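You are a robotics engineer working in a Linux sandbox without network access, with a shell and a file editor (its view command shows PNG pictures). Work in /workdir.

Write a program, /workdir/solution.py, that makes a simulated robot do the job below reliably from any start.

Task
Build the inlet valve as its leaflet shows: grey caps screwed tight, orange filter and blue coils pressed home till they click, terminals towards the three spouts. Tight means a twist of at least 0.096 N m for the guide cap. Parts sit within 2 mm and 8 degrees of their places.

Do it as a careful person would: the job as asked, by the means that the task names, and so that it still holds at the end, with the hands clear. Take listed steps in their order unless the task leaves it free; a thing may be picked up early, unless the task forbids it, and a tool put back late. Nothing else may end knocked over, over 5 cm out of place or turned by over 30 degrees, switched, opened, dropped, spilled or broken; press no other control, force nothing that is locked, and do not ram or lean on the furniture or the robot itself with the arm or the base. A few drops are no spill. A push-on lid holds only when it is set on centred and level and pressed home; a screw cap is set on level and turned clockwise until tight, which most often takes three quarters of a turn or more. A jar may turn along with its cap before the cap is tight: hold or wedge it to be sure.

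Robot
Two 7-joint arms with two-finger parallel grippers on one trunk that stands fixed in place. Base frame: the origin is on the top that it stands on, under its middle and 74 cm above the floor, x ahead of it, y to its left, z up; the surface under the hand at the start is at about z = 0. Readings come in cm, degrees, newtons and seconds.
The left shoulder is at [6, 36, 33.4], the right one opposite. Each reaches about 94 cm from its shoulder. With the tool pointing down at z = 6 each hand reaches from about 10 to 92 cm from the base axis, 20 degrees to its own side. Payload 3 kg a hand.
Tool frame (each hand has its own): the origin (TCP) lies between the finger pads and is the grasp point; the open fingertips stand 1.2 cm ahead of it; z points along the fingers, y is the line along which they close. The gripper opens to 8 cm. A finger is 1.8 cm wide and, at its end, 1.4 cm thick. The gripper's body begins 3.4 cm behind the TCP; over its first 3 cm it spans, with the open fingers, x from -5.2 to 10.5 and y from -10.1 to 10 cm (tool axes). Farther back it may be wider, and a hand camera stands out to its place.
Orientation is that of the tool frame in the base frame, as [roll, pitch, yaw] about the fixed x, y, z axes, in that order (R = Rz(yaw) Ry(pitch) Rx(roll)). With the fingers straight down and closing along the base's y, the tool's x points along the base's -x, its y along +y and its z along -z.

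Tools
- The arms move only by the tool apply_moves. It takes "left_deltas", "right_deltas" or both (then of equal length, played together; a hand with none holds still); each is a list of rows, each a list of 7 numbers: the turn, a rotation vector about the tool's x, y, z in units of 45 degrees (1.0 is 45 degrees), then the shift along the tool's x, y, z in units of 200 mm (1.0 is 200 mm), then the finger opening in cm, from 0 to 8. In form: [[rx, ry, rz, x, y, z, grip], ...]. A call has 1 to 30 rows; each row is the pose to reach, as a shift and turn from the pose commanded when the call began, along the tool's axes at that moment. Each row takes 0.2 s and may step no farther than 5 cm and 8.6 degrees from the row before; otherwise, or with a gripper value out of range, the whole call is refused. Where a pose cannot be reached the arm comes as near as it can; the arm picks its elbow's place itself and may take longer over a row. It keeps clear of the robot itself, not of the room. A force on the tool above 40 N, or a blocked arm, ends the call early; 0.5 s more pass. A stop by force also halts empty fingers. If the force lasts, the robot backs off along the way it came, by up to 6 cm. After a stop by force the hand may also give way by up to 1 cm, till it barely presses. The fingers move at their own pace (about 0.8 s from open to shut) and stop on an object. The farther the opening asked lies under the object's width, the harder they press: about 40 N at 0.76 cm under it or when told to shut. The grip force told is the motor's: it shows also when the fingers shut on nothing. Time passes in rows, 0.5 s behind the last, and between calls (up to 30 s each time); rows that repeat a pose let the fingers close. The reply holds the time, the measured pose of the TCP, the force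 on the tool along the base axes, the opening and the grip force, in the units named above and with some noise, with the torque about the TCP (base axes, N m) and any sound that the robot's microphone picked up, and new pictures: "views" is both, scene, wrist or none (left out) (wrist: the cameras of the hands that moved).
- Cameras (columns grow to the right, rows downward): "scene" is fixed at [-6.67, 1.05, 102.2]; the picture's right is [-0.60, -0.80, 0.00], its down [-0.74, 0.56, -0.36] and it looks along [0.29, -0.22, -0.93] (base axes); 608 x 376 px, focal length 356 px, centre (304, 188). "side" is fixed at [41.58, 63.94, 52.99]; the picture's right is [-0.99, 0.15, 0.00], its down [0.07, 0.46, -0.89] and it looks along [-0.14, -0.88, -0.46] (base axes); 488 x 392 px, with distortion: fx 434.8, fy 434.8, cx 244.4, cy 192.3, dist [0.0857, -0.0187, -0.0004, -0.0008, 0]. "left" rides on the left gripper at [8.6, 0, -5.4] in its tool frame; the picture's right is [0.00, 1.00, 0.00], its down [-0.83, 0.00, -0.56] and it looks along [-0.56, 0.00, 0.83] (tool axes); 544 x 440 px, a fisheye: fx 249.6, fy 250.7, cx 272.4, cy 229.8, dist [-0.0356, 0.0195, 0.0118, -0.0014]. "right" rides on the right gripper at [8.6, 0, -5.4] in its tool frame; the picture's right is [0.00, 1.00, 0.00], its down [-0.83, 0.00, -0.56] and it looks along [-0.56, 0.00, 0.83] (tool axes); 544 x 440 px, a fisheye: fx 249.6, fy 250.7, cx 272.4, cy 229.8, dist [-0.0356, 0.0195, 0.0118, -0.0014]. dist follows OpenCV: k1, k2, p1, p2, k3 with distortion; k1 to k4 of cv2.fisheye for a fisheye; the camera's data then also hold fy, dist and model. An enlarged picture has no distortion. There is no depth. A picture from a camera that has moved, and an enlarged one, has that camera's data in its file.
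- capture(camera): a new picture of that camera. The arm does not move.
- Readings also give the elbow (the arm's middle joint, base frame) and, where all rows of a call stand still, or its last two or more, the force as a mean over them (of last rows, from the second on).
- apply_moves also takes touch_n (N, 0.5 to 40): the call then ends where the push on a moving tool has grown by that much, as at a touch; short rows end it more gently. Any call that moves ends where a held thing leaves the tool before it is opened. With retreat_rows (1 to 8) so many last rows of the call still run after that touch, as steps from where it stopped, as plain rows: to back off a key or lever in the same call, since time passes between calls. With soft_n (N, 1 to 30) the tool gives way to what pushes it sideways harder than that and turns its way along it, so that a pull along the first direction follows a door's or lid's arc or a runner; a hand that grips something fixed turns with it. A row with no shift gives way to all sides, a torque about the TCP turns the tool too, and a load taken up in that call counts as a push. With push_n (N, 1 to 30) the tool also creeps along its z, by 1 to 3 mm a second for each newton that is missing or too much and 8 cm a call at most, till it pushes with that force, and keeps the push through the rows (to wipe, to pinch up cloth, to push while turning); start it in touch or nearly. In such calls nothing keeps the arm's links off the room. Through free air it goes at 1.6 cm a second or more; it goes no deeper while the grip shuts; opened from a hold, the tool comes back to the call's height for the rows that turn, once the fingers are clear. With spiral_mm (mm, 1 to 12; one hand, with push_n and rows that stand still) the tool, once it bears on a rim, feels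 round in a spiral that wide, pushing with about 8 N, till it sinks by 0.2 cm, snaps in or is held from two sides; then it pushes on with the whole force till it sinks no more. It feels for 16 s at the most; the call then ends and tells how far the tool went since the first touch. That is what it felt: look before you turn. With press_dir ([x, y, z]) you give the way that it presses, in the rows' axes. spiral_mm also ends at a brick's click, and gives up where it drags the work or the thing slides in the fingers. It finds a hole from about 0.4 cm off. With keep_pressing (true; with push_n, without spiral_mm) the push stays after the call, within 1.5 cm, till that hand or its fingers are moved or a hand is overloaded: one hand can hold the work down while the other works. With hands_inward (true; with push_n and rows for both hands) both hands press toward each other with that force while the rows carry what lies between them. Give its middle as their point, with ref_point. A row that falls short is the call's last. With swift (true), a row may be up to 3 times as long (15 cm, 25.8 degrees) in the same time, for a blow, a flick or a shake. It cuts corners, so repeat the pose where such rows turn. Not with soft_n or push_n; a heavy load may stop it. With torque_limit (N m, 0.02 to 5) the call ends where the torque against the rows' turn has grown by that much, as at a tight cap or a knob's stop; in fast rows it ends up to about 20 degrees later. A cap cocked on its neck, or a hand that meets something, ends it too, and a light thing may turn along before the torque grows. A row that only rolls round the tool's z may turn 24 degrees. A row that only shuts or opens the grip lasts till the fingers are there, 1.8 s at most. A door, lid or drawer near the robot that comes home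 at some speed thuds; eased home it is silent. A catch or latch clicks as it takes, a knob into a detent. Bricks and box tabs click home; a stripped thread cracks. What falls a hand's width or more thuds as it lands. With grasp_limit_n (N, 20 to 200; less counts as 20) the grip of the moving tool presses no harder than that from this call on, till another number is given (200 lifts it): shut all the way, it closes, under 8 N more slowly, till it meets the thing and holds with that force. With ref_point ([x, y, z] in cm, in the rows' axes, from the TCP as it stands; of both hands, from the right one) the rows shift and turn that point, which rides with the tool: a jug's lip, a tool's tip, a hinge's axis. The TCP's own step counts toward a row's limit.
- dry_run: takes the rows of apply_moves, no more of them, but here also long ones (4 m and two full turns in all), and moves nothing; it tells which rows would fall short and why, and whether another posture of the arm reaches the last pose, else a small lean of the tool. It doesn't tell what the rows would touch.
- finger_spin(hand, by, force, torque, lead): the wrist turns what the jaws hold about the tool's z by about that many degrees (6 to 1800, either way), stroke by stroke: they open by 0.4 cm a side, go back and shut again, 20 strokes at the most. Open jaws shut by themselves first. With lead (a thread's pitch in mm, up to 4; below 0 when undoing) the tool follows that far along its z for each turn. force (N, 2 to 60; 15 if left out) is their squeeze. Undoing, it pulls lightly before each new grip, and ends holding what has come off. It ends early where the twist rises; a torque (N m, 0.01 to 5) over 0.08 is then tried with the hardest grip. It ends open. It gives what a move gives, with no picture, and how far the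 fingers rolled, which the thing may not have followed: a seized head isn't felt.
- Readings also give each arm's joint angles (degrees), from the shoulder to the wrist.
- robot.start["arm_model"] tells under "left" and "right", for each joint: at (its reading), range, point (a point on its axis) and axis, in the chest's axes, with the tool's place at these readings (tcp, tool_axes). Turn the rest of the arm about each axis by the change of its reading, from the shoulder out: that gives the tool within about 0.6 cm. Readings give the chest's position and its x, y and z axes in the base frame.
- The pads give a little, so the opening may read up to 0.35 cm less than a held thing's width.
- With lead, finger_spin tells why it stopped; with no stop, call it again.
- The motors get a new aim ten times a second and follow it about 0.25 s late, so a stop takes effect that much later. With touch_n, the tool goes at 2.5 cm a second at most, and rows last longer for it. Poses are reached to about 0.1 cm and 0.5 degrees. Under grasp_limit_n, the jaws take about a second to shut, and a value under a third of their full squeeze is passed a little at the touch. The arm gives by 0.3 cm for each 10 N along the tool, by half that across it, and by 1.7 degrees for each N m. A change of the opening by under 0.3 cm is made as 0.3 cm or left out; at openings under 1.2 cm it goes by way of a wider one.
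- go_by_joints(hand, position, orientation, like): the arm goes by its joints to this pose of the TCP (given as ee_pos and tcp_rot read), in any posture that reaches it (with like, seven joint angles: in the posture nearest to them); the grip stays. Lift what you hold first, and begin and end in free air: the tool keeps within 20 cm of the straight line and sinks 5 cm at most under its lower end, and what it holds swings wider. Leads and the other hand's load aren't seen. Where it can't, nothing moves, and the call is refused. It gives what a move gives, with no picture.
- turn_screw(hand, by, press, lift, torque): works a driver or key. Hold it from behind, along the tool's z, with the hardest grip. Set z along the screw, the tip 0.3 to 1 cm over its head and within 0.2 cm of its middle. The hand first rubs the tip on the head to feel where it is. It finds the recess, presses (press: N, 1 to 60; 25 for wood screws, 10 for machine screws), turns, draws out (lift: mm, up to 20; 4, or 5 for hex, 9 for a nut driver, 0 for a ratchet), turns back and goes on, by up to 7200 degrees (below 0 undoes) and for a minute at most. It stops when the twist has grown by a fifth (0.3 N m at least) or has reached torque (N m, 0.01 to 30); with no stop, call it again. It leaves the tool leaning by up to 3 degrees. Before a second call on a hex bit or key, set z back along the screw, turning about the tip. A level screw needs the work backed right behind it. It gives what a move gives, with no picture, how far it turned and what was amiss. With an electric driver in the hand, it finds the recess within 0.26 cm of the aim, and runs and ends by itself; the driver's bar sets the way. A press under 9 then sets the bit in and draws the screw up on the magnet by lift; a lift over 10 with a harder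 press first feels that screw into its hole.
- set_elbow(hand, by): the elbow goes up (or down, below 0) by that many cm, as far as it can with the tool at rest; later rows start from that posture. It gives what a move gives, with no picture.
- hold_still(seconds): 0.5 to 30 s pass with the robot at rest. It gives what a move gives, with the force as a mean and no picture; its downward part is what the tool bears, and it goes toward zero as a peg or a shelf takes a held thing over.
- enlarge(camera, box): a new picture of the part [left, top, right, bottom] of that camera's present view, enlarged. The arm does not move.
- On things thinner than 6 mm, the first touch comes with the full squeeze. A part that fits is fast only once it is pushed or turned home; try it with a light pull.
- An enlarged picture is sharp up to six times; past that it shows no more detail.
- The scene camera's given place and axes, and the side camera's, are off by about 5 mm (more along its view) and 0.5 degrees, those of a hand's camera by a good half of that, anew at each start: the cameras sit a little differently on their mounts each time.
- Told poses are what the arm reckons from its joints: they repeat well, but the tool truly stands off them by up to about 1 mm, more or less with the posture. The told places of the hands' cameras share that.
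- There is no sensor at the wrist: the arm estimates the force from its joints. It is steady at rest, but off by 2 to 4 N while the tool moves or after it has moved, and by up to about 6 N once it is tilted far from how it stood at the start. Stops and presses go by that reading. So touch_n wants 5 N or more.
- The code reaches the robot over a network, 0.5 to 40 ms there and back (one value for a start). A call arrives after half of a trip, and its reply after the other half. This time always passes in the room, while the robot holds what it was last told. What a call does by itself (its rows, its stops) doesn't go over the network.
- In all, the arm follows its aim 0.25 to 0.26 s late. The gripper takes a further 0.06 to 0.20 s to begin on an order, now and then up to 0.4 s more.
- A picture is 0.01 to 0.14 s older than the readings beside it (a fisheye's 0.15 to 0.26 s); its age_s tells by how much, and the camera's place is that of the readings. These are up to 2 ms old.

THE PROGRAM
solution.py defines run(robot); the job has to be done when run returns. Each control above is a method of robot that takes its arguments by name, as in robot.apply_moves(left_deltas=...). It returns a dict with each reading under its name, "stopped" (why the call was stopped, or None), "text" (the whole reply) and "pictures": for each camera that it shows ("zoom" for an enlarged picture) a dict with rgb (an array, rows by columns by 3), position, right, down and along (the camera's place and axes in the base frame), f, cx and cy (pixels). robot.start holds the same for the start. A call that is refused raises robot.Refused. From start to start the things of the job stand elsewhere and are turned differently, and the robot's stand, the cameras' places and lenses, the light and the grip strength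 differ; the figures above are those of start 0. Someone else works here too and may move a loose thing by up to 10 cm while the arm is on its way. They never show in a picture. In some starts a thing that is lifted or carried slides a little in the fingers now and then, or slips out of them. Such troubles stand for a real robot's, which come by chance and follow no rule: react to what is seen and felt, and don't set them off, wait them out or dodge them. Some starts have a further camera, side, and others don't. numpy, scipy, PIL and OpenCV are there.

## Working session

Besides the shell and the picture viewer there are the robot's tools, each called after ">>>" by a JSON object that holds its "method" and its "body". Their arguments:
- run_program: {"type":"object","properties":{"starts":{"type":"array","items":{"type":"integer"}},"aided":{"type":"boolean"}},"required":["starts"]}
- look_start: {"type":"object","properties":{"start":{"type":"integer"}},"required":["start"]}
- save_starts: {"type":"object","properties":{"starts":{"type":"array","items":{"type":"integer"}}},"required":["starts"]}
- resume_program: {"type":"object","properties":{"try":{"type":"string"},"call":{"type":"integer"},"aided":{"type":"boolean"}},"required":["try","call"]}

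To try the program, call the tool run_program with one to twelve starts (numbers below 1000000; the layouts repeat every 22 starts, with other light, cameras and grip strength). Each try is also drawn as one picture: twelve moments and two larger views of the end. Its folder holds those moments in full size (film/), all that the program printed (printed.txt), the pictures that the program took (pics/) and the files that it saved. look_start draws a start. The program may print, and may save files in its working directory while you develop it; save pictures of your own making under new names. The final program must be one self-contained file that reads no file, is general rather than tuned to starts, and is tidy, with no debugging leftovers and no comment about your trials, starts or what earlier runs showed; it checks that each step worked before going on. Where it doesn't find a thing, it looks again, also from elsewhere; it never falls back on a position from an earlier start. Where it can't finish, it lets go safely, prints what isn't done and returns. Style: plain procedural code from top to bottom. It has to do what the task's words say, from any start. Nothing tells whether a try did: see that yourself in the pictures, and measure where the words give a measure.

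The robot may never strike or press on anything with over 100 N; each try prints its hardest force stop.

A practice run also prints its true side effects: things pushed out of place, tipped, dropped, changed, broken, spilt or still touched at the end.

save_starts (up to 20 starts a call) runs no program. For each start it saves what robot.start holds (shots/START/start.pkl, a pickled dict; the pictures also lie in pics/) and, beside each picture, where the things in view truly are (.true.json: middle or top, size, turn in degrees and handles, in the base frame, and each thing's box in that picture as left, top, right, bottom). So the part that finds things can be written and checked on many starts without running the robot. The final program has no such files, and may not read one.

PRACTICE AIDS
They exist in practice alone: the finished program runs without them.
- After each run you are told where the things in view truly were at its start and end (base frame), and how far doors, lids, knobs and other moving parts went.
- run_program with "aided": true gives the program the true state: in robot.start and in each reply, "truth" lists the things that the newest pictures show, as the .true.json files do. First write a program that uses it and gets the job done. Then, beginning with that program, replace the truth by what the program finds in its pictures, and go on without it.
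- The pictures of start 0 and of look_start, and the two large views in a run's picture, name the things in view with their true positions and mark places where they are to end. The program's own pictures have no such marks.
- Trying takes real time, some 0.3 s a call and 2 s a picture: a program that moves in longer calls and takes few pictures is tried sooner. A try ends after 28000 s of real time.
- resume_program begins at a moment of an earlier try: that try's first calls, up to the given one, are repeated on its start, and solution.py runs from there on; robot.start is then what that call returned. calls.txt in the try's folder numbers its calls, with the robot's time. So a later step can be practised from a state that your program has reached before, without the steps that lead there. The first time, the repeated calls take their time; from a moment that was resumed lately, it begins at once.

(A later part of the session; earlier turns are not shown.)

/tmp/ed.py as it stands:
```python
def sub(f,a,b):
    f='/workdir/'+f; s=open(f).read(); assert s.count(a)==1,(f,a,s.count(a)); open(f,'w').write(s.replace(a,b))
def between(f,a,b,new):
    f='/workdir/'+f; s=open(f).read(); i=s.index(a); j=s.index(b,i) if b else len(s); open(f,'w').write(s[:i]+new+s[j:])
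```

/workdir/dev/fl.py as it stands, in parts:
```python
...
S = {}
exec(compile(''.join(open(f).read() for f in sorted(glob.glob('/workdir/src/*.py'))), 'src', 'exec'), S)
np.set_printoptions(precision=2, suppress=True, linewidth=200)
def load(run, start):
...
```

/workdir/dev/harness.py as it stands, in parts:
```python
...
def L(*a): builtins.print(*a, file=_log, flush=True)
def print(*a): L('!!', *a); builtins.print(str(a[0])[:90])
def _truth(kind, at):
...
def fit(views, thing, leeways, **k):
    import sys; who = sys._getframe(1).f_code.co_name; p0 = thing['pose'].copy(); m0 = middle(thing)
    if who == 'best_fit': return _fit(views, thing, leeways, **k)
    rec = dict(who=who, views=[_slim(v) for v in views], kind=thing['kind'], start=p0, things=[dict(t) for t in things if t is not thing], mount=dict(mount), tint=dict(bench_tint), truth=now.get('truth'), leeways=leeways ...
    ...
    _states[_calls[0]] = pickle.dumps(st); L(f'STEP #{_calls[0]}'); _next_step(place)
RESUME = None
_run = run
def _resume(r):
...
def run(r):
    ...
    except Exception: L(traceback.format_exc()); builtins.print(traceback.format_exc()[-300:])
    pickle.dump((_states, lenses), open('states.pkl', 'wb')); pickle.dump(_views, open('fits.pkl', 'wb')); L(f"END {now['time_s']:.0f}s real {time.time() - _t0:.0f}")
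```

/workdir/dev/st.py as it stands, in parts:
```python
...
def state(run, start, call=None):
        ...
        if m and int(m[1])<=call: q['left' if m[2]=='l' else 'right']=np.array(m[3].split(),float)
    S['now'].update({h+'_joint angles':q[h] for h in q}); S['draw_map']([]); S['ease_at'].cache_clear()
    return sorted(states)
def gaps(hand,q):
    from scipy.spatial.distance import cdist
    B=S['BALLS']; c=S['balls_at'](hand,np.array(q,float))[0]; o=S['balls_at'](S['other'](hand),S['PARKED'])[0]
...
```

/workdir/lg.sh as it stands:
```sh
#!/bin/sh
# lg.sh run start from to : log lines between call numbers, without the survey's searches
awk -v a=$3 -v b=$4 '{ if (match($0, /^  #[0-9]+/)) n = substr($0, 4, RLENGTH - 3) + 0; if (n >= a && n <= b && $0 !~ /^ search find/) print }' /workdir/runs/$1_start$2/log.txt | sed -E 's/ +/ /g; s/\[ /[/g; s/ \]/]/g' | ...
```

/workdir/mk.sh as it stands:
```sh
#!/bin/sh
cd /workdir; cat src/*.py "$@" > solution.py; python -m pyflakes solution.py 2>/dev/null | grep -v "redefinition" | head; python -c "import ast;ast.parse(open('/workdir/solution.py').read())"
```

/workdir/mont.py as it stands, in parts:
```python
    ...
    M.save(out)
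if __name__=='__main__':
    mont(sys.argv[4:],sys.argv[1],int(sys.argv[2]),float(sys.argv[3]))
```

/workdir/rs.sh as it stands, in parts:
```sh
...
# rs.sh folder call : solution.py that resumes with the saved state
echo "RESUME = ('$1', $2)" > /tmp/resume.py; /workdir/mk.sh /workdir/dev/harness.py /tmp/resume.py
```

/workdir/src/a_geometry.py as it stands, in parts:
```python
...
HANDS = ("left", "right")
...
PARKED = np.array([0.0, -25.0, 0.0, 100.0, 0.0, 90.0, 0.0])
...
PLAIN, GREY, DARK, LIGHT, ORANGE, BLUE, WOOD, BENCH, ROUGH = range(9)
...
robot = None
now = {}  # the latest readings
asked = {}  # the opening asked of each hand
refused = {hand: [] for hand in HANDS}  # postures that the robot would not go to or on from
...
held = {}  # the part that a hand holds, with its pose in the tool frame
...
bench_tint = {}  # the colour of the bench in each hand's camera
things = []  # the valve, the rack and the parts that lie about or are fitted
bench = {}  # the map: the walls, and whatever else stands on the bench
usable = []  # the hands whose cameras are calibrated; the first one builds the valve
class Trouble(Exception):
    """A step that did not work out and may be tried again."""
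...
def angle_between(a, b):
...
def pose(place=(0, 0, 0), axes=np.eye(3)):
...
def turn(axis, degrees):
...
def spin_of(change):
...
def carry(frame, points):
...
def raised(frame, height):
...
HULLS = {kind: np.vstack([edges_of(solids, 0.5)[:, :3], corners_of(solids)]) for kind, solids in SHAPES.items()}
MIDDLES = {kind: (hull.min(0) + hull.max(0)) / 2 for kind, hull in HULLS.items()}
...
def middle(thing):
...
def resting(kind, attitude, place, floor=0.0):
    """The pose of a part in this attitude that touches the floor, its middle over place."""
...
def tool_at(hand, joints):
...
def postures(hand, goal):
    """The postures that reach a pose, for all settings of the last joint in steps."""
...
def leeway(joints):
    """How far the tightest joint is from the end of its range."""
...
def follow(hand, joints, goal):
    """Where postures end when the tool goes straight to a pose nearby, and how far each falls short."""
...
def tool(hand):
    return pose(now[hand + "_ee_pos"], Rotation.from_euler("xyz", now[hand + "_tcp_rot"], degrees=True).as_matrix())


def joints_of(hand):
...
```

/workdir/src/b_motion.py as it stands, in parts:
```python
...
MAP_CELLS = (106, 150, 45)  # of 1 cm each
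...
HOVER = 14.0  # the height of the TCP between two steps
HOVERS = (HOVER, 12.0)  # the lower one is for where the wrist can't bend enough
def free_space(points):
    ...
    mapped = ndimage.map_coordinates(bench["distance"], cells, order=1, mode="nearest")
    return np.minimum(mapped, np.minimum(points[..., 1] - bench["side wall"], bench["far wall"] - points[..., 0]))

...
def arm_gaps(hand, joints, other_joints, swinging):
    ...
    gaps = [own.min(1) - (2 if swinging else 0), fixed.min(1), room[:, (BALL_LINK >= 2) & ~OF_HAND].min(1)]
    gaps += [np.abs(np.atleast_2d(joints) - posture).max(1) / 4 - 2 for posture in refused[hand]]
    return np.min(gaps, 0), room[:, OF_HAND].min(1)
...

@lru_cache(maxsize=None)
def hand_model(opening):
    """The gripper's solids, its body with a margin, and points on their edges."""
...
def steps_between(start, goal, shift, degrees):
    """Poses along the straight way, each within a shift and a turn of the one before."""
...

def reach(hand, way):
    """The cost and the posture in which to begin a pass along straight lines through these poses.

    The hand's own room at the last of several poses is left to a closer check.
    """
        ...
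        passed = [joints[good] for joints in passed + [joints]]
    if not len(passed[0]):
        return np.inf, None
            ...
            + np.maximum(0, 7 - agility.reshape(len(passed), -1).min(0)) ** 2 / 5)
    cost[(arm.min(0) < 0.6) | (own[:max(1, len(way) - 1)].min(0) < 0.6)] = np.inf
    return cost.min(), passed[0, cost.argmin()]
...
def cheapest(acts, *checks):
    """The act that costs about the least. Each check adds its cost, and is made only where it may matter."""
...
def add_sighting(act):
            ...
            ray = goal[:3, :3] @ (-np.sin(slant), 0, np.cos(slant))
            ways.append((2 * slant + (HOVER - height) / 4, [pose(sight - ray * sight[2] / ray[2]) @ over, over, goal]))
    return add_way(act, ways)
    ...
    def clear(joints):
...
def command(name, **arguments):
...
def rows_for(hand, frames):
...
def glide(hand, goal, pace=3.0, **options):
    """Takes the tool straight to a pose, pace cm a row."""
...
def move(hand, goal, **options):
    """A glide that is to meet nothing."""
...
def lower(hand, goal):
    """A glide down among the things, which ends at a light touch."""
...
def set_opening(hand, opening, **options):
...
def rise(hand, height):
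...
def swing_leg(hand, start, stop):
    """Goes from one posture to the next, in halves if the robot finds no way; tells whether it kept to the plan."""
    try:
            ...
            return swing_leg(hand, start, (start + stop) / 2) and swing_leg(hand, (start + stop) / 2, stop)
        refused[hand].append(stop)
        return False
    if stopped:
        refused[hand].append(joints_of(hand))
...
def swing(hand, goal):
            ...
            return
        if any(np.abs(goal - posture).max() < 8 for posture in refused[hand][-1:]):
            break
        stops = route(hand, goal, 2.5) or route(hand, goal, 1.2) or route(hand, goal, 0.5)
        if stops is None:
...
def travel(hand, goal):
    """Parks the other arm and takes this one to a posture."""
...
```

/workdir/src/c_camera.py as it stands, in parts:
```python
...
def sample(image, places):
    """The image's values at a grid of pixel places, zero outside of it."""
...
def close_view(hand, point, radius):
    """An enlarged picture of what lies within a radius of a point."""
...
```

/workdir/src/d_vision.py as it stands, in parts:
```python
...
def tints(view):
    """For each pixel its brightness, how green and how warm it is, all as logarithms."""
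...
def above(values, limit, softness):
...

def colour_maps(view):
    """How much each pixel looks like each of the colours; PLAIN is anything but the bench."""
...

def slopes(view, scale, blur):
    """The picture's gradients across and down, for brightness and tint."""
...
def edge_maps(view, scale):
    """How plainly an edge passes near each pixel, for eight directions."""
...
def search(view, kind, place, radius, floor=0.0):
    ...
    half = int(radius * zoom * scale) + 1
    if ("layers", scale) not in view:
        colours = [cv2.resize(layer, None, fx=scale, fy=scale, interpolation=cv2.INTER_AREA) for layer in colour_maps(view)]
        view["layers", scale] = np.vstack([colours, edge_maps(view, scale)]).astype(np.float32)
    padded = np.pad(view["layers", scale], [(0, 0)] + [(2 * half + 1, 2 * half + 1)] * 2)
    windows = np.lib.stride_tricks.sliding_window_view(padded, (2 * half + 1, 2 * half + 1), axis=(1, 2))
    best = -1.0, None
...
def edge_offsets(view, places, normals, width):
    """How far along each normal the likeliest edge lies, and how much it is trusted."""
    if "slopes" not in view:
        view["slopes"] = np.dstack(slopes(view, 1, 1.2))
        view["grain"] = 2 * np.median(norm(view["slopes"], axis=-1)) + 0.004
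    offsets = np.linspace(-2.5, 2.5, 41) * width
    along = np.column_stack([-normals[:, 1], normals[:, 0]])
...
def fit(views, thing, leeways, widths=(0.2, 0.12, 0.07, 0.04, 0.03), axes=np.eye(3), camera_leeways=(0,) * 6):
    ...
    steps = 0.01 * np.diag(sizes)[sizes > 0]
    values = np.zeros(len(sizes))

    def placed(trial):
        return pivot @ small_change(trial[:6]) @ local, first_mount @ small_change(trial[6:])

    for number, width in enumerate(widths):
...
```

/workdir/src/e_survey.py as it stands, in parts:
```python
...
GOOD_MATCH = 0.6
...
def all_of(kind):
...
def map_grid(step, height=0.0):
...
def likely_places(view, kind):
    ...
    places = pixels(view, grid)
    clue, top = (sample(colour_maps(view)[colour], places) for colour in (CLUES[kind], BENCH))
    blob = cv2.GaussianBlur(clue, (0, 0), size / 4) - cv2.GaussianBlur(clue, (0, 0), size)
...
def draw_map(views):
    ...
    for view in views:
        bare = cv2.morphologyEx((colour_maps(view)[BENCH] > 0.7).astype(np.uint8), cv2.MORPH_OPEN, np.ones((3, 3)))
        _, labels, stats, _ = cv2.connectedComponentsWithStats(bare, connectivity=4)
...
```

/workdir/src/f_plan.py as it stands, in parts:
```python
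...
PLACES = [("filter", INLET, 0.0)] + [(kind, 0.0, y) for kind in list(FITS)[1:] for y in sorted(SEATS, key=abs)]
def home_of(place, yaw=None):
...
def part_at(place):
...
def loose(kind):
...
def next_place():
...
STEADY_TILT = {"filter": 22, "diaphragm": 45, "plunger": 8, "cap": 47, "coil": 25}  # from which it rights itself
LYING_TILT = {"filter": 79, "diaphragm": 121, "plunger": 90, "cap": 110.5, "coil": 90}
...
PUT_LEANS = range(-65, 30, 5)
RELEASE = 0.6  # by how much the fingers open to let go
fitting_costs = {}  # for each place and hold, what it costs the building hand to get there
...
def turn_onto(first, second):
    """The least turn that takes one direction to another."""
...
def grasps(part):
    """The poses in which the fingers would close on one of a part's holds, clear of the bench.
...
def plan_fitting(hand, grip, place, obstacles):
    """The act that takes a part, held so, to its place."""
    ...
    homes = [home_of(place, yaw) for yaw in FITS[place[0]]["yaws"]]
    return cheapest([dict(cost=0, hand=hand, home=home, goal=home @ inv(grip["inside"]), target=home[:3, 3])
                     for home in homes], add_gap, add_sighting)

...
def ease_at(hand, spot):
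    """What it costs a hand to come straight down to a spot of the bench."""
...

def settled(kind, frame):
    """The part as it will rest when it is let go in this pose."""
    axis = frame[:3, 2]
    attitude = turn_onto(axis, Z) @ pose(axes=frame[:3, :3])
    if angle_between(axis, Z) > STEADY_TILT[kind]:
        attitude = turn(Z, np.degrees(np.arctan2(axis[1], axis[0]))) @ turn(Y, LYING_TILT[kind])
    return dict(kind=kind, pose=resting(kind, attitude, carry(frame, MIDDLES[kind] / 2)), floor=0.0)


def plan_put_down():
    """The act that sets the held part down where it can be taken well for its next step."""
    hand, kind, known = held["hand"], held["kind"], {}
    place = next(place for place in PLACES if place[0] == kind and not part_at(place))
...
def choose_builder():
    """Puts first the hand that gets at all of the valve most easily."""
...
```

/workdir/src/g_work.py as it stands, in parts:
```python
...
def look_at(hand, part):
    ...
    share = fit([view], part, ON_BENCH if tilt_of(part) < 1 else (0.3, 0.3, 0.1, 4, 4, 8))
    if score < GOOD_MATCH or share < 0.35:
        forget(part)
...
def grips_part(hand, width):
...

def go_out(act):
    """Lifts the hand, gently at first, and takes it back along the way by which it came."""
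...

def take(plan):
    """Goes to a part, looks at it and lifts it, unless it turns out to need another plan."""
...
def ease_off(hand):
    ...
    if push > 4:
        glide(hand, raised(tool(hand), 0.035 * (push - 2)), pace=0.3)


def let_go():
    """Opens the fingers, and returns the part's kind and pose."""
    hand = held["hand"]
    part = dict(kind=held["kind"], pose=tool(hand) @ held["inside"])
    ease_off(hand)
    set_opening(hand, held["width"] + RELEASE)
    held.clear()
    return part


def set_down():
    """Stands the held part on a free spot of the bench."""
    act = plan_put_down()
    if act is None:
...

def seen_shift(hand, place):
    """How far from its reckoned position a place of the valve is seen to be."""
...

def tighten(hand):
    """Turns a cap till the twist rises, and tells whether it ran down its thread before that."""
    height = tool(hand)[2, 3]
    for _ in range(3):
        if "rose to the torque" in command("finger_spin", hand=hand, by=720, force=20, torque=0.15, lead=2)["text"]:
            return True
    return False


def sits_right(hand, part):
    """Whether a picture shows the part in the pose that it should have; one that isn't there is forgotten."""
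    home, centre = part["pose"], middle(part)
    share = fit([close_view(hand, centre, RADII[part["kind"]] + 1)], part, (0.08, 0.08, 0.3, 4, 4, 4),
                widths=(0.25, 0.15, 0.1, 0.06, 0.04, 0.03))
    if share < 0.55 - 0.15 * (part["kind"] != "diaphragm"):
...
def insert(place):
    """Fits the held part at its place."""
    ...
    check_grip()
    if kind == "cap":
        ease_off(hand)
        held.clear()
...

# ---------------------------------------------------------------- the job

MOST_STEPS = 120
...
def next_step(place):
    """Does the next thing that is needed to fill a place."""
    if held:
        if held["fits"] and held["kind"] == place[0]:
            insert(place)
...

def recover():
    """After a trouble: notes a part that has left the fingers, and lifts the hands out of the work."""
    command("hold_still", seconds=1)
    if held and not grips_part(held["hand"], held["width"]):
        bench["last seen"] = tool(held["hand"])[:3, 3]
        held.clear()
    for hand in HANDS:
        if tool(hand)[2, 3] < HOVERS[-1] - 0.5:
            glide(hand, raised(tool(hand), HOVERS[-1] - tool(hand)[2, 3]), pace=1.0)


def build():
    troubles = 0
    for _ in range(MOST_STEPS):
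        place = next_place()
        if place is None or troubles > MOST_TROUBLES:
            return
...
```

```bash
cd /workdir; cat > /tmp/e.py <<'EOF'
exec(open('/workdir/dev/ed.py').read())
b='src/b_motion.py'; g='src/g_work.py'; f='src/f_plan.py'; v='src/d_vision.py'; s='src/e_survey.py'
sub(b,'''    gaps += [np.abs(np.atleast_2d(joints) - posture).max(1) / 4 - 2 for posture in refused[hand]]''',
 '''    gaps += [np.abs((np.atleast_2d(joints) - posture) / (4, 4, 4, 4, 4, 4, 20)).max(1) - 2 for posture in refused[hand]]''')
sub(b,'''    The hand's own room at the last of several poses is left to a closer check.''','''    The hand's own room at poses down among the things is left to a closer check.''')
sub(b,'''(own[:max(1, len(way) - 1)].min(0) < 0.6)''','''(own[[frame[2, 3] > 8.5 for frame in way]].min(0) < 0.6)''')
sub(b,'''            ways.append((2 * slant + (HOVER - height) / 4, [pose(sight - ray * sight[2] / ray[2]) @ over, over, goal]))''',
'''            way = [pose(sight - ray * sight[2] / ray[2]) @ over, over, goal] + act.get("after", [])
            ways.append((2 * slant + (HOVER - height) / 4, way))''')
sub(b,'''    """Goes from one posture to the next, in halves if the robot finds no way; tells whether it kept to the plan."""''',
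'''    """Goes from one posture to the next, by halves or by a glide if need be; tells whether it kept to the plan."""''')
sub(b,'''        refused[hand].append(stop)
        return False
''','''        stopped = glide(hand, tool_at(hand, stop))["stopped"]
''')
sub(b,'''        if any(np.abs(goal - posture).max() < 8 for posture in refused[hand][-1:]):
            break
''','')
sub(f,'''    return cheapest([dict(cost=0, hand=hand, home=home, goal=home @ inv(grip["inside"]), target=home[:3, 3])
                     for home in homes], add_gap, add_sighting)''','''    return cheapest([dict(cost=0, hand=hand, home=home, goal=home @ inv(grip["inside"]), target=home[:3, 3],
                          after=[home @ turn(Z, -STROKE) @ inv(grip["inside"])] * (place[0] == "cap"))
                     for home in homes], add_gap, add_sighting)''')
sub(f,'''RELEASE = 0.6 ''','''STROKE = 90  # by how much the wrist turns a cap at a time
RELEASE = 0.6 ''')
between(f,'def settled','def plan_put_down','''def settled(kind, frame):
    """The part as it will rest when it is let go in this pose and tips about its lowest point."""
    axis, hull = frame[:3, 2], carry(frame, HULLS[kind])
    pivot = pose(hull[hull[:, 2] < hull[:, 2].min() + 0.05].mean(0))
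    attitude = turn_onto(axis, Z) @ pose(axes=frame[:3, :3])
    if angle_between(axis, Z) > STEADY_TILT[kind]:
        attitude = turn(Z, np.degrees(np.arctan2(axis[1], axis[0]))) @ turn(Y, LYING_TILT[kind])
    tipped = pivot @ turn_onto(axis, attitude[:3, 2]) @ inv(pivot) @ frame
    return dict(kind=kind, pose=resting(kind, attitude, carry(tipped, MIDDLES[kind])), floor=0.0)


''')
sub(g,'if score < GOOD_MATCH or share < 0.35:','if score < 0.5 or share < 0.4:')
sub(g,'''        glide(hand, raised(tool(hand), 0.035 * (push - 2)), pace=0.3)''','''        back = steps_between(tool(hand), raised(tool(hand), 0.035 * (push - 2)), 0.3, 8)
        command("apply_moves", **rows_for(hand, back))''')
between(g,'def tighten','def sits_right','''def tighten(hand):
    """Turns a cap stroke by stroke till the twist rises, and tells how far it went."""
    start, rolled = tool(hand), 0
    for _ in range(10):
        reply = command("finger_spin", hand=hand, by=STROKE, force=60, torque=0.15, lead=2)
        asked[hand] = now[hand + "_opening"]
        rolled += reply["fingers rolled"]
        if reply["stopped"]:
            break
        move(hand, start)
    return rolled


''')
sub(g,'''        tighten(hand)
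        asked[hand] = now[hand + "_opening"]
''','''        tighten(hand)
''')
# memory
between(v,'def colour_maps','def slopes','''def colour_map(view, colour):
    """How much each pixel looks like a colour; PLAIN is anything but the bench."""
    if "colours" not in view:
        bright, green, warm = tints(view)
        warm = warm - bench_tint[view["hand"]][1]
        green = green - bench_tint[view["hand"]][0] - 0.1 * warm
        blue, reddish = above(-warm, 0.17, 0.05), above(warm, 0.26, 0.04)
        pale = (1 - blue) * (1 - reddish)
        top = pale * above(-np.abs(green - 0.02), -0.07, 0.02) * above(bright, 3.0, 0.2)
        share = cv2.blur(top, (91, 91)) + 1e-3
        bright = bright - (cv2.blur(top * bright, (91, 91)) + 1e-3 * np.median(bright)) / share
        orange = reddish * above(-green, 0.14, 0.05)
        light = above(bright, 0.4, 0.15)
        maps = [1 - top, (pale - top) * (1 - light), (1 - top) * above(-bright, 0.35, 0.2),
                (pale - top) * above(bright, 0.15, 0.15), orange, blue, reddish - orange, top]
        view["colours"] = [(255 * layer).astype(np.uint8) for layer in maps]
    return view["colours"][colour] / np.float32(255)


''')
sub(v,'''    if ("layers", scale) not in view:
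        colours = [cv2.resize(layer, None, fx=scale, fy=scale, interpolation=cv2.INTER_AREA) for layer in colour_maps(view)]
        view["layers", scale] = np.vstack([colours, edge_maps(view, scale)]).astype(np.float32)
    padded = np.pad(view["layers", scale], [(0, 0)] + [(2 * half + 1, 2 * half + 1)] * 2)
''','''    colours = [cv2.resize(colour_map(view, colour), None, fx=scale, fy=scale, interpolation=cv2.INTER_AREA)
               for colour in range(ROUGH)]
    padded = np.pad(np.vstack([colours, edge_maps(view, scale)]), [(0, 0)] + [(2 * half + 1, 2 * half + 1)] * 2)
''')
sub(v,'''    if "slopes" not in view:
        view["slopes"] = np.dstack(slopes(view, 1, 1.2))
        view["grain"] = 2 * np.median(norm(view["slopes"], axis=-1)) + 0.004
''','')
sub(v,'''    values = np.zeros(len(sizes))

''','''    values = np.zeros(len(sizes))
    views = [dict(view, slopes=np.dstack(slopes(view, 1, 1.2))) for view in views]
    views = [dict(view, grain=2 * np.median(norm(view["slopes"], axis=-1)) + 0.004) for view in views]

''')
sub(s,'sample(colour_maps(view)[colour], places)','sample(colour_map(view, colour), places)')
sub(s,'(colour_maps(view)[BENCH] > 0.7)','(colour_map(view, BENCH) > 0.7)')
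sub(v,'''@lru_cache(maxsize=None)
def template''','''@lru_cache(maxsize=1000)
def template''')
h='dev/harness.py'
sub(h,'''L(f"END {now['time_s']:.0f}s real {time.time() - _t0:.0f}")''','''L(f"END {now['time_s']:.0f}s real {time.time() - _t0:.0f} cpu {time.process_time():.0f} rss {resource.getrusage(0).ru_maxrss >> 10}", {k: round(v) for k, v in _cpu.items()})''')
sub(h,'''RESUME = None
''','''import resource
_cpu = {}
def _timed(name):
    f = globals()[name]
    def g(*a, **k):
        t = time.process_time()
        try: return f(*a, **k)
        finally: _cpu[name] = _cpu.get(name, 0) + time.process_time() - t
    globals()[name] = g
for _n in ('take_stock', 'plan_put_down', 'plan_fetch', 'plan_direct', 'plan_fitting', 'route', 'fit', 'search', 'draw_map', 'command'): _timed(_n)
RESUME = None
''')
sub(h,"who = sys._getframe(1).f_code.co_name; p0 = thing['pose'].copy(); m0 = middle(thing)\n    if who == 'best_fit'","who = sys._getframe(2).f_code.co_name; p0 = thing['pose'].copy(); m0 = middle(thing)\n    if who == 'best_fit'")
sub(h,"""    import sys; who = sys._getframe(1).f_code.co_name
    s, f = _search""","""    import sys; who = sys._getframe(2).f_code.co_name
    s, f = _search""")
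EOF
python /tmp/e.py; cat > dev/x1.py <<'EOF'
_tighten = tighten
def tighten(hand):
    start = tool(hand); r = _tighten(hand); L('ROLLED', r, [k for k in now if 'left' not in k and 'right' not in k])
    if hand == 'left':
        for t in (0.15, 0.2, 0.3, 0.6):
            move(hand, start); command("finger_spin", hand=hand, by=STROKE, force=60, torque=t, lead=2); asked[hand] = now[hand + '_opening']
            close_view(hand, start[:3, 3], 4); L(_truth('cap', start[:3, 3]))
    return r
def finish():
    next_step(next_place())
    if usable[0] == 'left':
        for _ in range(4): next_step(next_place())
EOF
echo "RESUME = ('027_start0', 335)" > /tmp/resume.py; ./mk.sh dev/harness.py /tmp/resume.py dev/x1.py
```

```text
(no output)
```

>>> {"method": "resume_program", "body": {"try": "027_start0", "call": 335, "aided": true}}

```text
start 0: the program ran to its end; ended at 819 s after 79 calls; force stops 0; side effects: none; picture: runs/028_start0/film.png
truly, at the start (base frame, cm): valve diaphragm middle [20.8, 10.5, 0.7], turned 129.0 degrees; valve plunger middle [20.3, 4.0, 1.9], turned 90.0 degrees; valve diaphragm middle [14.2, -17.5, 0.7], turned -150.0 degrees; valve plunger middle [24.5, 4.0, 1.9], turned 90.0 degrees; valve diaphragm middle [21.3, -3.0, 0.7], turned -49.0 degrees; valve plunger middle [28.7, 4.0, 1.9], turned 90.0 degrees; guide cap middle [36.0, -17.1, 1.3], turned 77.0 degrees; valve coil middle [38.2, -33.8, 1.4], turned -114.0 degrees; guide cap middle [29.8, -36.8, 1.3], turned -108.0 degrees; valve coil middle [12.3, -25.2, 1.4], turned -136.0 degrees; guide cap middle [36.9, -27.1, 1.3], turned 175.0 degrees; valve coil middle [27.6, -47.3, 1.4], turned -175.0 degrees; inlet filter middle [31.6, 13.0, 1.4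], turned -97.0 degrees; valve leaflet middle [56.2, -19.1, 13.3], turned -85.0 degrees; blue plug middle [27.4, 16.8, 3.1], turned 90.0 degrees; brown plug middle [23.6, 16.8, 3.1], turned 90.0 degrees
truly, at the end (base frame, cm): valve diaphragm middle [26.0, -23.7, 3.8], turned 103.0 degrees; valve plunger middle [26.0, -23.7, 5.2], turned 75.0 degrees; valve diaphragm middle [26.0, -13.3, 3.8], turned -150.0 degrees; valve plunger middle [26.1, -18.5, 5.2], turned 90.0 degrees; valve diaphragm middle [26.0, -18.5, 3.8], turned -22.0 degrees; valve plunger middle [26.0, -13.2, 5.2], turned 101.0 degrees; guide cap middle [36.0, -17.1, 1.3], turned 77.0 degrees; valve coil middle [38.2, -33.8, 1.4], turned -114.0 degrees; guide cap middle [37.5, -1.2, 2.4], turned 146.0 degrees; valve coil middle [12.3, -25.2, 1.4], turned -136.0 degrees; guide cap middle [26.0, -18.5, 5.3], turned -109.0 degrees; valve coil middle [27.6, -47.3, 1.4], turned -175.0 degrees; inlet filter middle [31.6, -18.5, 4.5], turned 90.0 degrees; blue plug middle [27.4, 16.8, 3.1], turned 90.0 degrees; valve leaflet middle [56.2, -19.1, 13.3], turned -85.0 degrees; brown plug middle [23.6, 16.8, 3.1], turned 90.0 degrees
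  ~~~~^^^^^^^^^^^^^^^^^^^^^^^^^^^^^^^^^^^^^^^^^^^^^^^^^^^^^
  File "solution.py", line 593, in move
    raise Trouble(f"the {hand} hand was {now['stopped']}")
<run_path>.Trouble: the left hand was stopped in row 3 (left hand): the held thing left the tool; the commanded pose is now the measured one
```

```bash
cd /workdir; ./lg.sh 028 0 344 400 250 | sed -E "s/\{'by': 90, 'force': 60, //; s/, 'lead': 2\}//" | grep -v "^ fit" | head -48; ./lg.sh 028 0 404 420 200 | grep -v "^ fit" | head -14; tail -1 runs/028_start0/log.txt
```

```text
 #344 614s ap l n1 {'touch_n': 8} [26.13 -18.52 9.89] q[95 29 -25 120 21 35 10] F[2.9, -0.9, 0.3] op 1.08 39.4
 #345 619s ap l n29 {'touch_n': 6} [26.07 -18.58 7.31] q[93 32 -23 119 23 33 9] F[1.4, 0.2, 1.4] op 1.08 40.1 stopped in row 24 (left hand): TOUCH
 #346 624s ap l n3 {'push_n': 10, 'spiral_mm': 3} [26.01 -18.5 7.01] q[93 32 -22 119 22 32 9] F[4.5, -1.7, 0.1] op 1.08 40.5 the left tool went since the first touch: [-0.04, 0.05, -0.18] stopped in row 3 (left hand): it sank and bears again, or is h
 LEFT cap [-0.11 0.07 0.39] True
 #347 631s fi l 'torque': 0.15 [25.97 -18.55 6.98] q[60 30 10 120 -9 31 -59] F[2.6, -1.3, -0.1] op 1.88 0.0 fingers rolled: 90.0 strokes: 2
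 #348 634s ap l n12 [25.96 -18.52 6.99] q[78 30 -7 120 8 30 19] F[0.5, 1.3, -0.7] op 1.88 0.1
 #349 641s fi l 'torque': 0.15 [26.06 -18.49 6.92] q[51 32 18 120 -18 32 -53] F[0.3, -0.2, 0.5] op 1.88 0.0 fingers rolled: 90.0 strokes: 2
 #350 644s ap l n12 [25.99 -18.51 6.99] q[67 30 3 120 -2 30 25] F[-0.8, -0.4, 0.2] op 1.88 0.1
 #351 652s fi l 'torque': 0.15 [26.02 -18.53 6.95] q[44 33 25 119 -24 33 -50] F[2.1, 1.5, -1.1] op 1.88 0.1 fingers rolled: 90.0 strokes: 2
 #352 655s ap l n12 [25.95 -18.5 7.04] q[61 30 8 120 -8 30 30] F[0.0, -0.5, 1.0] op 1.88 0.1
 #353 662s fi l 'torque': 0.15 [26.09 -18.48 7.02] q[41 34 28 119 -28 34 -47] F[0.6, -1.3, -0.3] op 1.88 0.0 fingers rolled: 90.0 strokes: 2
 #354 665s ap l n12 [25.98 -18.49 7.01] q[58 30 12 120 -11 30 32] F[2.4, -0.7, 1.0] op 1.88 0.0
 #355 672s fi l 'torque': 0.15 [26.07 -18.48 7.] q[39 34 30 119 -30 34 -46] F[1.8, -3.4, 0.0] op 1.88 0.1 fingers rolled: 90.0 strokes: 2
 #356 675s ap l n12 [25.95 -18.54 7.] q[56 31 13 120 -13 31 33] F[-0.3, 1.1, -0.4] op 1.88 0.1
 #357 691s fi l 'torque': 0.15 [25.98 -18.58 6.9] q[40 34 29 119 -29 34 -41] F[1.1, 0.4, -0.9] op 1.88 0.1 fingers rolled: 63.0 strokes: 3 stopped: the twist at the wrist rose to the torque asked for
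ROLLED 513.0 ['stopped', 'text', 'time_s', 'chest position', 'chest axes', '2.63 times; it has an f, cx and cy of its own', 'truth', 'pictures', 'arm_model', 'settled', '4.57 times; it has an f, cx and cy of its own', 'fingers rolled', 'strokes']
 #358 693s ap l n11 [26.02 -18.41 7.04] q[55 30 14 120 -13 31 33] F[1.7, -1.5, -1.1] op 1.88 0.0
 #359 705s fi l 'torque': 0.15 [25.99 -18.46 7.04] q[54 31 15 120 -14 31 29] F[2.3, -2.1, 1.1] op 1.89 0.0 fingers rolled: 2.0 strokes: 2 stopped: the twist at the wrist rose to the torque asked for
TRUE [26.0, -18.5, 5.3] tilt 0 yaw -109.0
 #362 707s ap l n1 [26.01 -18.45 7.02] q[55 31 14 120 -13 31 34] F[0.2, 1.1, 0.3] op 1.89 0.0
 #363 719s fi l 'torque': 0.2 [25.99 -18.49 7.03] q[54 31 15 120 -15 32 27] F[1.1, -0.5, -1.5] op 1.89 0.1 fingers rolled: 2.0 strokes: 2 stopped: the twist at the wrist rose to the torque asked for
TRUE [26.0, -18.5, 5.3] tilt 0 yaw -109.0
 #366 721s ap l n1 [25.98 -18.48 7.01] q[55 31 14 120 -13 31 33] F[-0.9, 0.7, 0.1] op 1.89 0.0
 #367 730s fi l 'torque': 0.3 [26.02 -18.52 7.05] q[38 35 31 119 -31 34 -45] F[0.8, 0.4, 1.5] op 1.88 0.1 fingers rolled: 90.0 strokes: 2
TRUE [26.0, -18.5, 5.3] tilt 0 yaw -109.0
 #370 734s ap l n12 [25.99 -18.53 6.92] q[55 31 14 120 -13 31 34] F[1.3, 0.3, 0.4] op 1.88 0.1
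 #371 741s fi l 'torque': 0.6 [26.01 -18.68 6.95] q[38 35 31 118 -31 35 -45] F[1.1, 0.4, -1.3] op 1.88 0.1 fingers rolled: 90.0 strokes: 2
TRUE [26.0, -18.5, 5.3] tilt 0 yaw -109.0
 #374 743s ap l n2 [25.99 -18.61 8.93] q[37 33 33 119 -29 37 -46] F[2.4, -0.6, -0.8] op 1.88 0.1
 #375 744s ap l n2 [26.01 -18.63 14.] q[34 27 37 120 -24 41 -49] F[2.2, -0.1, -0.3] op 1.88 0.0
STEP #377
TAKE cap left at [29.91 -36.97 1.31] hold 0 skew 0 lean -0 fits False cost 11.3 open 2.8 way 2 h14 #377 real 724
 #378 749s ap l n1 [25.98 -18.67 14.01] q[34 27 37 119 -24 41 -49] F[1.6, -1.4, -0.2] op 2.79 0.2
 #379 751s go l dq 0 [47.63 -20.68 31.4] q[36 33 35 83 -54 80 -102] F[1.1, -1.1, -2.0] op 2.79 0.1
 #380 754s go l dq 3 [29.64 -37.84 14.02] q[43 72 60 58 -58 76 -198] F[1.9, 1.1, -0.7] op 2.79 0.0
 search look_at cap 0.72 [29.89 -36.73 1.31] off 0.23 tilt 110
 #383 756s ap l n1 [29.65 -37.83 14.04] q[43 72 60 58 -58 76 -198] F[2.2, 0.7, -0.7] op 2.79 0.0
 #384 757s ap l n1 [29.68 -37.46 14.05] q[42 71 60 60 -58 76 -196] F[2.4, -0.9, 1.3] op 2.79 0.1
 #385 761s ap l n10 {'touch_n': 8} [29.69 -37.42 4.4] q[44 78 55 57 -59 69 -196] F[1.4, -0.4, 0.3] op 2.79 0.1
 #386 763s ap l n3 {'touch_n': 8} [29.66 -37.49 1.38] q[46 81 54 54 -60 67 -197] F[1.3, -2.3, 1.7] op 2.79 0.1
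 #387 764s ap l n1 {'grasp_limit_n': 200} [29.66 -37.49 1.37] q[46 81 54 54 -60 67 -197] F[1.3, -2.0, 1.3] op 1.06 40.2
 #388 765s ap l n2 [29.64 -37.53 3.38] q[45 79 54 56 -59 68 -197] F[-0.5, -0.3, -2.5] op 1.06 39.8
 #389 766s ap l n4 [29.56 -37.5 13.99] q[42 70 59 60 -57 76 -196] F[2.2, -0.1, -1.7] op 1.06 40.0
STEP #391
PUT cap at [39. -4. 0.] lean -65 tilt 44 cost 13.2 goal z 3.72 #391
 #392 783s go l dq 0 [48.88 -21.94 33.48] q[30 22 32 104 -85 47 -142] F[0.1, 1.9, -0.1] op 1.06 39.7
 #393 786s go l dq 0 [49.7 14.64 40.16] q[18 -28 6 149 -113 17 -86] F[1.6, -2.9, -1.1] op 1.06 40.0
 #394 788s go l dq 3 [39.41 -4.23 13.95] q[62 12 -7 144 -146 44 -13] F[2.1, 1.3, -0.4] op 1.06 39.5
 #404 804s ap l n1 [37.76 -3.32 13.95] q[63 11 -6 148 -146 46 -12] F[0.1, -1.4, 1.2] op 2.76 0.1
 #405 806s go l dq 1 [44.49 -8.1 38.56] q[50 -7 6 136 -115 46 -12] F[1.3, 1.0, -1.2] op 2.76 0.1
 #406 808s go l dq 3 [37.64 -3.21 14.02] q[-18 30 67 134 -43 42 66] F[1.5, 0.1, -1.1] op 2.76 0.1
 search look_at cap 0.81 [37.02 -2.87 2.33] off 0.68 tilt 0
 #409 811s ap l n1 [37.03 -2.88 14.03] q[-19 29 68 135 -43 42 66] F[3.2, 0.1, -0.1] op 2.76 0.1
 #410 814s ap l n8 {'touch_n': 8} [37.02 -2.84 6.7] q[-7 37 53 133 -55 37 74] F[1.9, -0.6, -0.5] op 2.76 0.2
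 #411 816s ap l n3 {'touch_n': 8} [37.05 -2.86 3.73] q[-3 40 48 132 -60 34 77] F[1.7, -0.3, 1.0] op 2.76 0.2
 #412 817s ap l n1 {'grasp_limit_n': 200} [37.06 -2.86 3.75] q[-3 40 48 132 -60 34 77] F[0.8, 0.1, 1.8] op 1.08 40.2
 #413 818s ap l n2 [37.07 -2.78 5.76] q[-6 38 51 133 -56 35 75] F[1.5, -0.7, -1.6] op 1.08 39.8
 #414 819s ap l n3 [37.12 -2.83 14.01] q[-18 28 67 136 -42 41 66] F[-0.2, -0.2, -0.2] op 0.0 31.5 stopped in row 3 (left hand): the held thing left the tool
Traceback (most recent call last):
 File "solution.py", line 1786, in run
 try: _resume(r) if RESUME else _run(r)
 ~~~~~~~^^^
END 819s real 829 cpu 23 rss 141 {'draw_map': 0, 'plan_fitting': 2, 'route': 0, 'command': 1, 'fit': 3, 'plan_direct': 1, 'plan_fetch': 2, 'search': 1, 'plan_put_down': 13}
```

```bash
cd /workdir; cat > /tmp/e.py <<'EOF'
exec(open('/workdir/dev/ed.py').read())
b='src/b_motion.py'; g='src/g_work.py'; f='src/f_plan.py'
between(b,'def reach(','''    if not len(passed[0]):''','''def glided(hand, joints, start, goal):
    """Where postures end after a glide from one pose to another, and which of them get there."""
    good = np.ones(len(joints), bool)
    for frame in steps_between(start, goal, 8, 25):
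        joints, short = follow(hand, joints, frame)
        good &= (short < 0.05) & (leeway(joints) > 1.5)
    return joints, good


def reach(hand, way):
    """The cost and the posture in which to begin a pass along straight lines through these poses.

    The hand's own room at poses down among the things is left to a closer check.
    """
    joints = postures(hand, way[0])
    joints = joints[leeway(joints) > 3]
    passed = [joints[::1 + len(joints) // 30]]
    for start, goal in zip(way, way[1:]):
        joints, good = glided(hand, passed[-1], start, goal)
        passed = [joints[good] for joints in passed + [joints]]
''')
between(g,'def tighten','def sits_right','''def stroke(hand, cap, way):
    """Gives a cap a part of a turn, clockwise if way is 1, and tells whether its twist has stopped the fingers."""
    start = tool(hand)
    reply = command("finger_spin", hand=hand, by=way * STROKE, force=60, torque=TWIST, lead=way * PITCH)
    cap["turned"] += way * abs(reply["fingers rolled"])
    set_opening(hand, max(now[hand + "_opening"], 1.8))
    move(hand, start)
    return "torque" in (reply["stopped"] or "") or "too hard" in (reply["stopped"] or "")


def tighten(hand, cap):
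    """Turns a cap till it is tight, or till the arm needs another posture. One that jams at once is undone."""
    while not cap["tight"] and cap["turned"] < MOST_TURN:
        cap["tight"] = stroke(hand, cap, 1)
        if not glided(hand, joints_of(hand)[None], tool(hand), tool(hand) @ turn(Z, STROKE + 20))[1][0]:
            break
    if cap["tight"] and cap["turned"] < LEAST_TURN:
        for _ in range(LEAST_TURN // STROKE + 1):
            stroke(hand, cap, -1)
        del cap["place"]
        raise Trouble("the cap jams on its thread")
    if not cap["tight"] and cap["turned"] >= MOST_TURN:
        del cap["place"]
        raise Trouble("the cap turns and does not get tight")


def return_to(cap):
    """Takes the fingers to a cap that is on its thread but not tight, and goes on turning it."""
    hand, grip = usable[0], next(grasp for grasp in grasps(cap) if grasp["fits"])
    act = plan_fitting(hand, grip, cap["place"], [thing for thing in things if thing is not cap])
    if act is None:
        raise Trouble("there is no way to get at a cap")
    set_opening(hand, grip["width"] + 1.4)
    travel(hand, act["posture"])
    goal = seen_shift(hand, cap["place"]) @ act["goal"]
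    move(hand, act["way"][1])
    lower(hand, raised(goal, 3))
    lower(hand, raised(goal, 0.2))
    tighten(hand, cap)
    withdraw(hand, act["way"][1][2, 3])


''')
between(g,'''    if kind == "cap":
        ease_off''','# ---------------------------------------------------------------- the job','''    let_go()
    part = dict(kind=kind, pose=home, floor=home[2, 3], place=place, turned=0, tight=kind != "cap")
    things.append(part)
    if kind == "cap":
        tighten(hand, part)
    withdraw(hand, over[2, 3])
    if part["tight"] and not sits_right(hand, part):
        del part["place"]
        raise Trouble(f"the {kind} does not sit right")
    part["pose"] = home_of(place) @ turn(Z, spin_of(inv(home_of(place)) @ home)[2])


''')
between(g,'def go_out','def take(','''def withdraw(hand, height):
    """Lifts the hand, gently at first."""
    move(hand, raised(tool(hand), 2), pace=1.0, touch_n=15)
    rise(hand, height)


def go_out(act):
    """Takes the hand back along the way by which it came."""
    withdraw(act["hand"], act["way"][-2][2, 3])
    for frame in act["way"][-3::-1]:
        move(act["hand"], frame)


''')
sub(g,'''def seen_shift''','''TWIST = 0.15  # in N m, at which a cap is taken to be tight; 0.096 is asked for
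PITCH = 2  # of a cap's thread, in mm
LEAST_TURN, MOST_TURN = 270, 1080  # that a cap takes till it is tight


def seen_shift''')
sub(g,'''    if held:
        if held["fits"]''','''    slack_caps = [cap for cap in all_of("cap") if "place" in cap and not cap["tight"]]
    if slack_caps:
        return_to(slack_caps[0])
        return
    if held:
        if held["fits"]''')
between(g,'def recover','def build','''def recover():
    """After a trouble: notes a part that has left the fingers, lets go of one that is fast, and lifts the hands."""
    command("hold_still", seconds=1)
    if held and not grips_part(held["hand"], held["width"]):
        bench["last seen"] = tool(held["hand"])[:3, 3]
        held.clear()
    for hand in HANDS:
        for _ in range(2):
            if tool(hand)[2, 3] < HOVERS[-1] - 1:
                stopped = glide(hand, raised(tool(hand), HOVERS[-1] - tool(hand)[2, 3]), pace=1.0, touch_n=15)["stopped"]
                if stopped and held.get("hand") == hand:
                    part = let_go()
                    things.append(dict(part, floor=part["pose"][2, 3]))


''')
EOF
python /tmp/e.py; ./mk.sh dev/harness.py; python - <<'EOF'
import json,glob,numpy as np
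import matplotlib; matplotlib.use('Agg')
EOF
python - <<'EOF'
import json,glob,numpy as np,cv2
img=np.full((640,1500,3),255,np.uint8)
rows=[]
def P(x,y,k): return int(k*300+150-(y-vy[k])*3.2*1.0-0), int(600-x*9)
vy=[-18.5,-23.5,-33.5,-38.5,-43.5]
img=np.full((620,1500,3),255,np.uint8)
for s in range(22):
    T={}
    for f in glob.glob(f'/workdir/shots/{s}/pics/*.true.json'):
        t=json.load(open(f)); t=t if isinstance(t,list) else t.get('things',t)
        for x in t: T[(x['name'],tuple(x['centre']))]=x
    p=[x['centre'] for x in T.values() if x['name']=='valve plunger']; ry=p[0][1]
    for x in T.values():
        if x['name'] in('valve diaphragm','guide cap','valve coil','inlet filter'): rows.append((s,x['name'][-4:],*x['centre'][:2],ry,x['tilt'],x['yaw']))
import pickle; pickle.dump(rows,open('/workdir/dev/layouts.pkl','wb'))
A=np.array([r[2:5] for r in rows])
for k in ('ragm',' cap','coil','lter'):
    B=np.array([r[2:6] for r in rows if r[1]==k]); print(k,len(B),'x',B[:,0].min(),B[:,0].max(),'y-ry',(B[:,1]-B[:,2]).min().round(1),(B[:,1]-B[:,2]).max().round(1),'tilts',np.unique(B[:,3]))
d=np.hypot(A[:,0]-6,A[:,1]+36)
for i in np.argsort(d)[:22]: print(rows[i],round(d[i],1),end='; ')
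print(); print(sorted(np.round(A[:,1]-A[:,2]+58,1))[:14]); print(sorted(np.round(np.hypot(A[:,0],A[:,1]),1))[:10])
EOF
```

```text
ragm 66 x 10.8 48.9 y-ry -39.9 9.0 tilts [0.]
 cap 66 x 8.5 53.0 y-ry -55.8 -3.6 tilts [ 95. 111.]
coil 66 x 5.6 56.5 y-ry -54.0 -6.8 tilts [0.]
lter 22 x 11.5 51.6 y-ry -41.4 9.0 tilts [0.]
(9, 'coil', 17.8, -35.1, -1.0, 0, -95.0) 11.8; (11, 'coil', 17.8, -33.9, -1.0, 0, 120.0) 12.0; (13, ' cap', 8.5, -24.2, -1.0, 111, -102.0) 12.1; (17, 'ragm', 17.9, -33.9, 4.0, 0, -82.0) 12.1; (5, 'coil', 18.0, -38.8, -11.0, 0, 129.0) 12.3; (0, 'coil', 12.3, -25.2, 4.0, 0, -136.0) 12.5; (16, ' cap', 18.5, -37.8, -21.0, 111, 62.0) 12.6; (13, ' cap', 17.4, -41.6, -1.0, 111, 77.0) 12.7; (10, 'ragm', 11.7, -47.7, -21.0, 0, -55.0) 13.0; (3, 'ragm', 18.7, -32.9, -11.0, 0, -56.0) 13.1; (1, 'coil', 19.2, -36.8, -21.0, 0, 160.0) 13.2; (3, ' cap', 17.5, -42.9, -11.0, 111, -83.0) 13.4; (15, ' cap', 19.9, -37.0, -21.0, 111, 122.0) 13.9; (21, 'coil', 20.3, -34.4, 4.0, 0, 103.0) 14.4; (7, 'coil', 17.1, -45.3, -21.0, 0, -87.0) 14.5; (8, 'coil', 18.2, -44.0, -21.0, 0, -90.0) 14.6; (19, ' cap', 18.8, -28.9, -1.0, 111, 139.0) 14.6; (14, 'coil', 16.6, -25.8, -1.0, 0, 56.0) 14.7; (2, ' cap', 12.4, -49.4, -1.0, 111, -149.0) 14.8; (20, 'coil', 16.0, -24.7, -1.0, 0, 67.0) 15.1; (12, 'ragm', 15.9, -24.4, -1.0, 0, -75.0) 15.3; (7, 'lter', 11.5, -21.1, -21.0, 0, 40.0) 15.9; 
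[np.float64(2.2), np.float64(4.0), np.float64(4.4), np.float64(5.0), np.float64(6.0), np.float64(6.1), np.float64(6.6), np.float64(6.7), np.float64(6.8), np.float64(6.9), np.float64(7.2), np.float64(7.3), np.float64(7.3), np.float64(7.7)]
[np.float64(16.2), np.float64(16.5), np.float64(16.6), np.float64(16.7), np.float64(16.9), np.float64(18.4), np.float64(19.5), np.float64(20.1), np.float64(20.4), np.float64(21.0)]Traceback (most recent call last):
  File "<stdin>", line 2, in <module>
ModuleNotFoundError: No module named 'matplotlib'
```

```bash
cd /workdir; cat > dev/mock.py <<'EOF'
"""kinematic mock with true perception: python dev/mock.py starts..."""
import sys,time,pickle,glob,os
G=globals()
exec(compile(''.join(open(f).read() for f in sorted(glob.glob('/workdir/src/*.py'))),'src','exec'),G)
np.set_printoptions(precision=1,suppress=True,linewidth=200)
ROWS=pickle.load(open('/workdir/dev/layouts.pkl','rb')); KINDS={'ragm':'diaphragm',' cap':'cap','coil':'coil','lter':'filter'}
RY={r[0]:r[4] for r in ROWS}
def prepare(n):
    n=int(n); m=n if n<16 else next(k for k in range(16) if RY[k]==RY[n])
    a,b=pickle.load(open(f'/workdir/dev/stock{m}.pkl','rb')); things[:]=a; bench.clear(); bench.update(b); fitting_costs.clear(); ease_at.cache_clear()
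    for h in HANDS: refused[h].clear()
    bench['side wall']=RY[n]-58; g=map_grid(1); H=bench['heights']
    if 'real' not in bench:
        D=ndimage.distance_transform_edt(H>0); ry=RY[n]
        H=np.where(g[...,1]>ry+6,np.minimum(H,5+1.8*D),np.minimum(H,1+3.5*D))
    bench["distance"]=ndimage.distance_transform_edt(H[...,None]<=np.arange(MAP_CELLS[2]))-.5
    if n>15:
        things[:]=[t for t in things if t['kind'] in('valve','rack','plunger')]
        for r in ROWS:
            if r[0]==n:
                k=KINDS[r[1]]; A=turn(Z,r[6]+YAW0[k])@turn(Y,110.5 if r[5]>100 else r[5]); things.append(dict(kind=k,pose=resting(k,A,r[2:4]),floor=0.))
YAW0={'diaphragm':0,'cap':0,'coil':0,'filter':0}
class R:
    class Refused(Exception): pass
    def put(s,hand,q):
        T=tool_at(hand,q); return {hand+'_joint angles':list(q),hand+'_ee_pos':T[:3,3],hand+'_tcp_rot':Rotation.from_matrix(T[:3,:3]).as_euler('xyz',degrees=True),'stopped':None,hand+'_force':[0,0,0],hand+'_opening':2,'text':''}
    def apply_moves(s,**k):
        for h in HANDS:
            if h+'_deltas' in k:
                T=tool(h); q=joints_of(h)[None]; assert len(k[h+'_deltas'])<=30
                for r in k[h+'_deltas']: q,e=follow(h,q,T@pose(np.array(r[3:6])*20)@turn(np.array(r[:3]),45))
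                if e>.1 or leeway(q)<0: print('[SHORT]',e,q,end='')
                return s.put(h,q[0])
    def go_by_joints(s,hand,position,orientation,like): s.legs+=1; return s.put(hand,np.array(like))
    def hold_still(s,**k): return {'text':''}
def fake():
    G.update(look_at=lambda h,p:None,grips_part=lambda h,w:True,look_at_held=lambda:1,seen_shift=lambda h,p:np.eye(4),tighten=lambda h,c:c.update(tight=True),sits_right=lambda h,p:True)
    t=take; pp=plan_put_down
    def take2(p):
        lean=np.degrees(np.arcsin(-p['goal'][2,0]))
        if not(p['fits'] and p['cost']<6): print(f"{p['kind'][:3]}{p['hand'][0].upper()}{p['cost']:.0f}"+('' if p['fits'] else f"*({p['hold']},{lean:.0f}"+(f",s{p['skew']}" if p['skew'] else '')+')')+('' if p['way'][-2][2,3]>13 else f"h{p['way'][-2][2,3]:.0f}")+'E'*(len(p['way'])>2)+(f"o{p['opening']-p['width']:.1f}" if p['opening']-p['width']<1.5 else ''),end=' ',flush=True)
        t(p)
    def pp2():
        a=pp()
        if a: print(f">t{angle_between((a['goal']@held['inside'])[:3,2],Z):.0f}",end=' ')
        return a
    G.update(take=take2,plan_put_down=pp2,press_home=lambda h,g,k:glide(h,g) or 1,MOST_TROUBLES=0,MOST_STEPS=60)
def start(n):
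    prepare(n); G['robot']=R(); robot.legs=0; held.clear(); usable[:]=HANDS
    for h in HANDS: now.update(robot.put(h,PARKED)); asked[h]=8
if __name__=='__main__':
    fake()
    for n in sys.argv[1:]:
        start(n); t0=time.process_time()
        choose_builder(); print('\n#',n,usable[0],end=': '); build(); print('| legs',robot.legs,f'{time.process_time()-t0:.0f}s',sum(bool(part_at(p)) for p in PLACES),[(t['kind'],middle(t)[:2].round(1).tolist()) for t in loose(next_place()[0])] if next_place() else '',end='')
EOF
python - <<'EOF'
import sys; sys.path.insert(0,'/workdir/dev')
from mock import *
for n in (0,2):
    prepare(n)
    for t in things:
        r=[r for r in ROWS if r[0]==n and np.hypot(*(middle(t)[:2]-r[2:4]))<1]
        if r and t['kind']!='diaphragm':
            a=t['pose'][:3,2 if t['kind']=='cap' else 0]; print(t['kind'],r[0][6],round(np.degrees(np.arctan2(a[1],a[0]))-r[0][6])%360,end='; ')
EOF
```

```text
coil -114.0 270; coil -136.0 269; coil -175.0 269; filter -97.0 182; cap -108.0 359; cap 175.0 1; cap 77.0 3; coil 22.0 270; coil 91.0 271; coil -127.0 270; filter 97.0 0; cap 118.0 359; cap -149.0 0; cap -3.0 4; 
```

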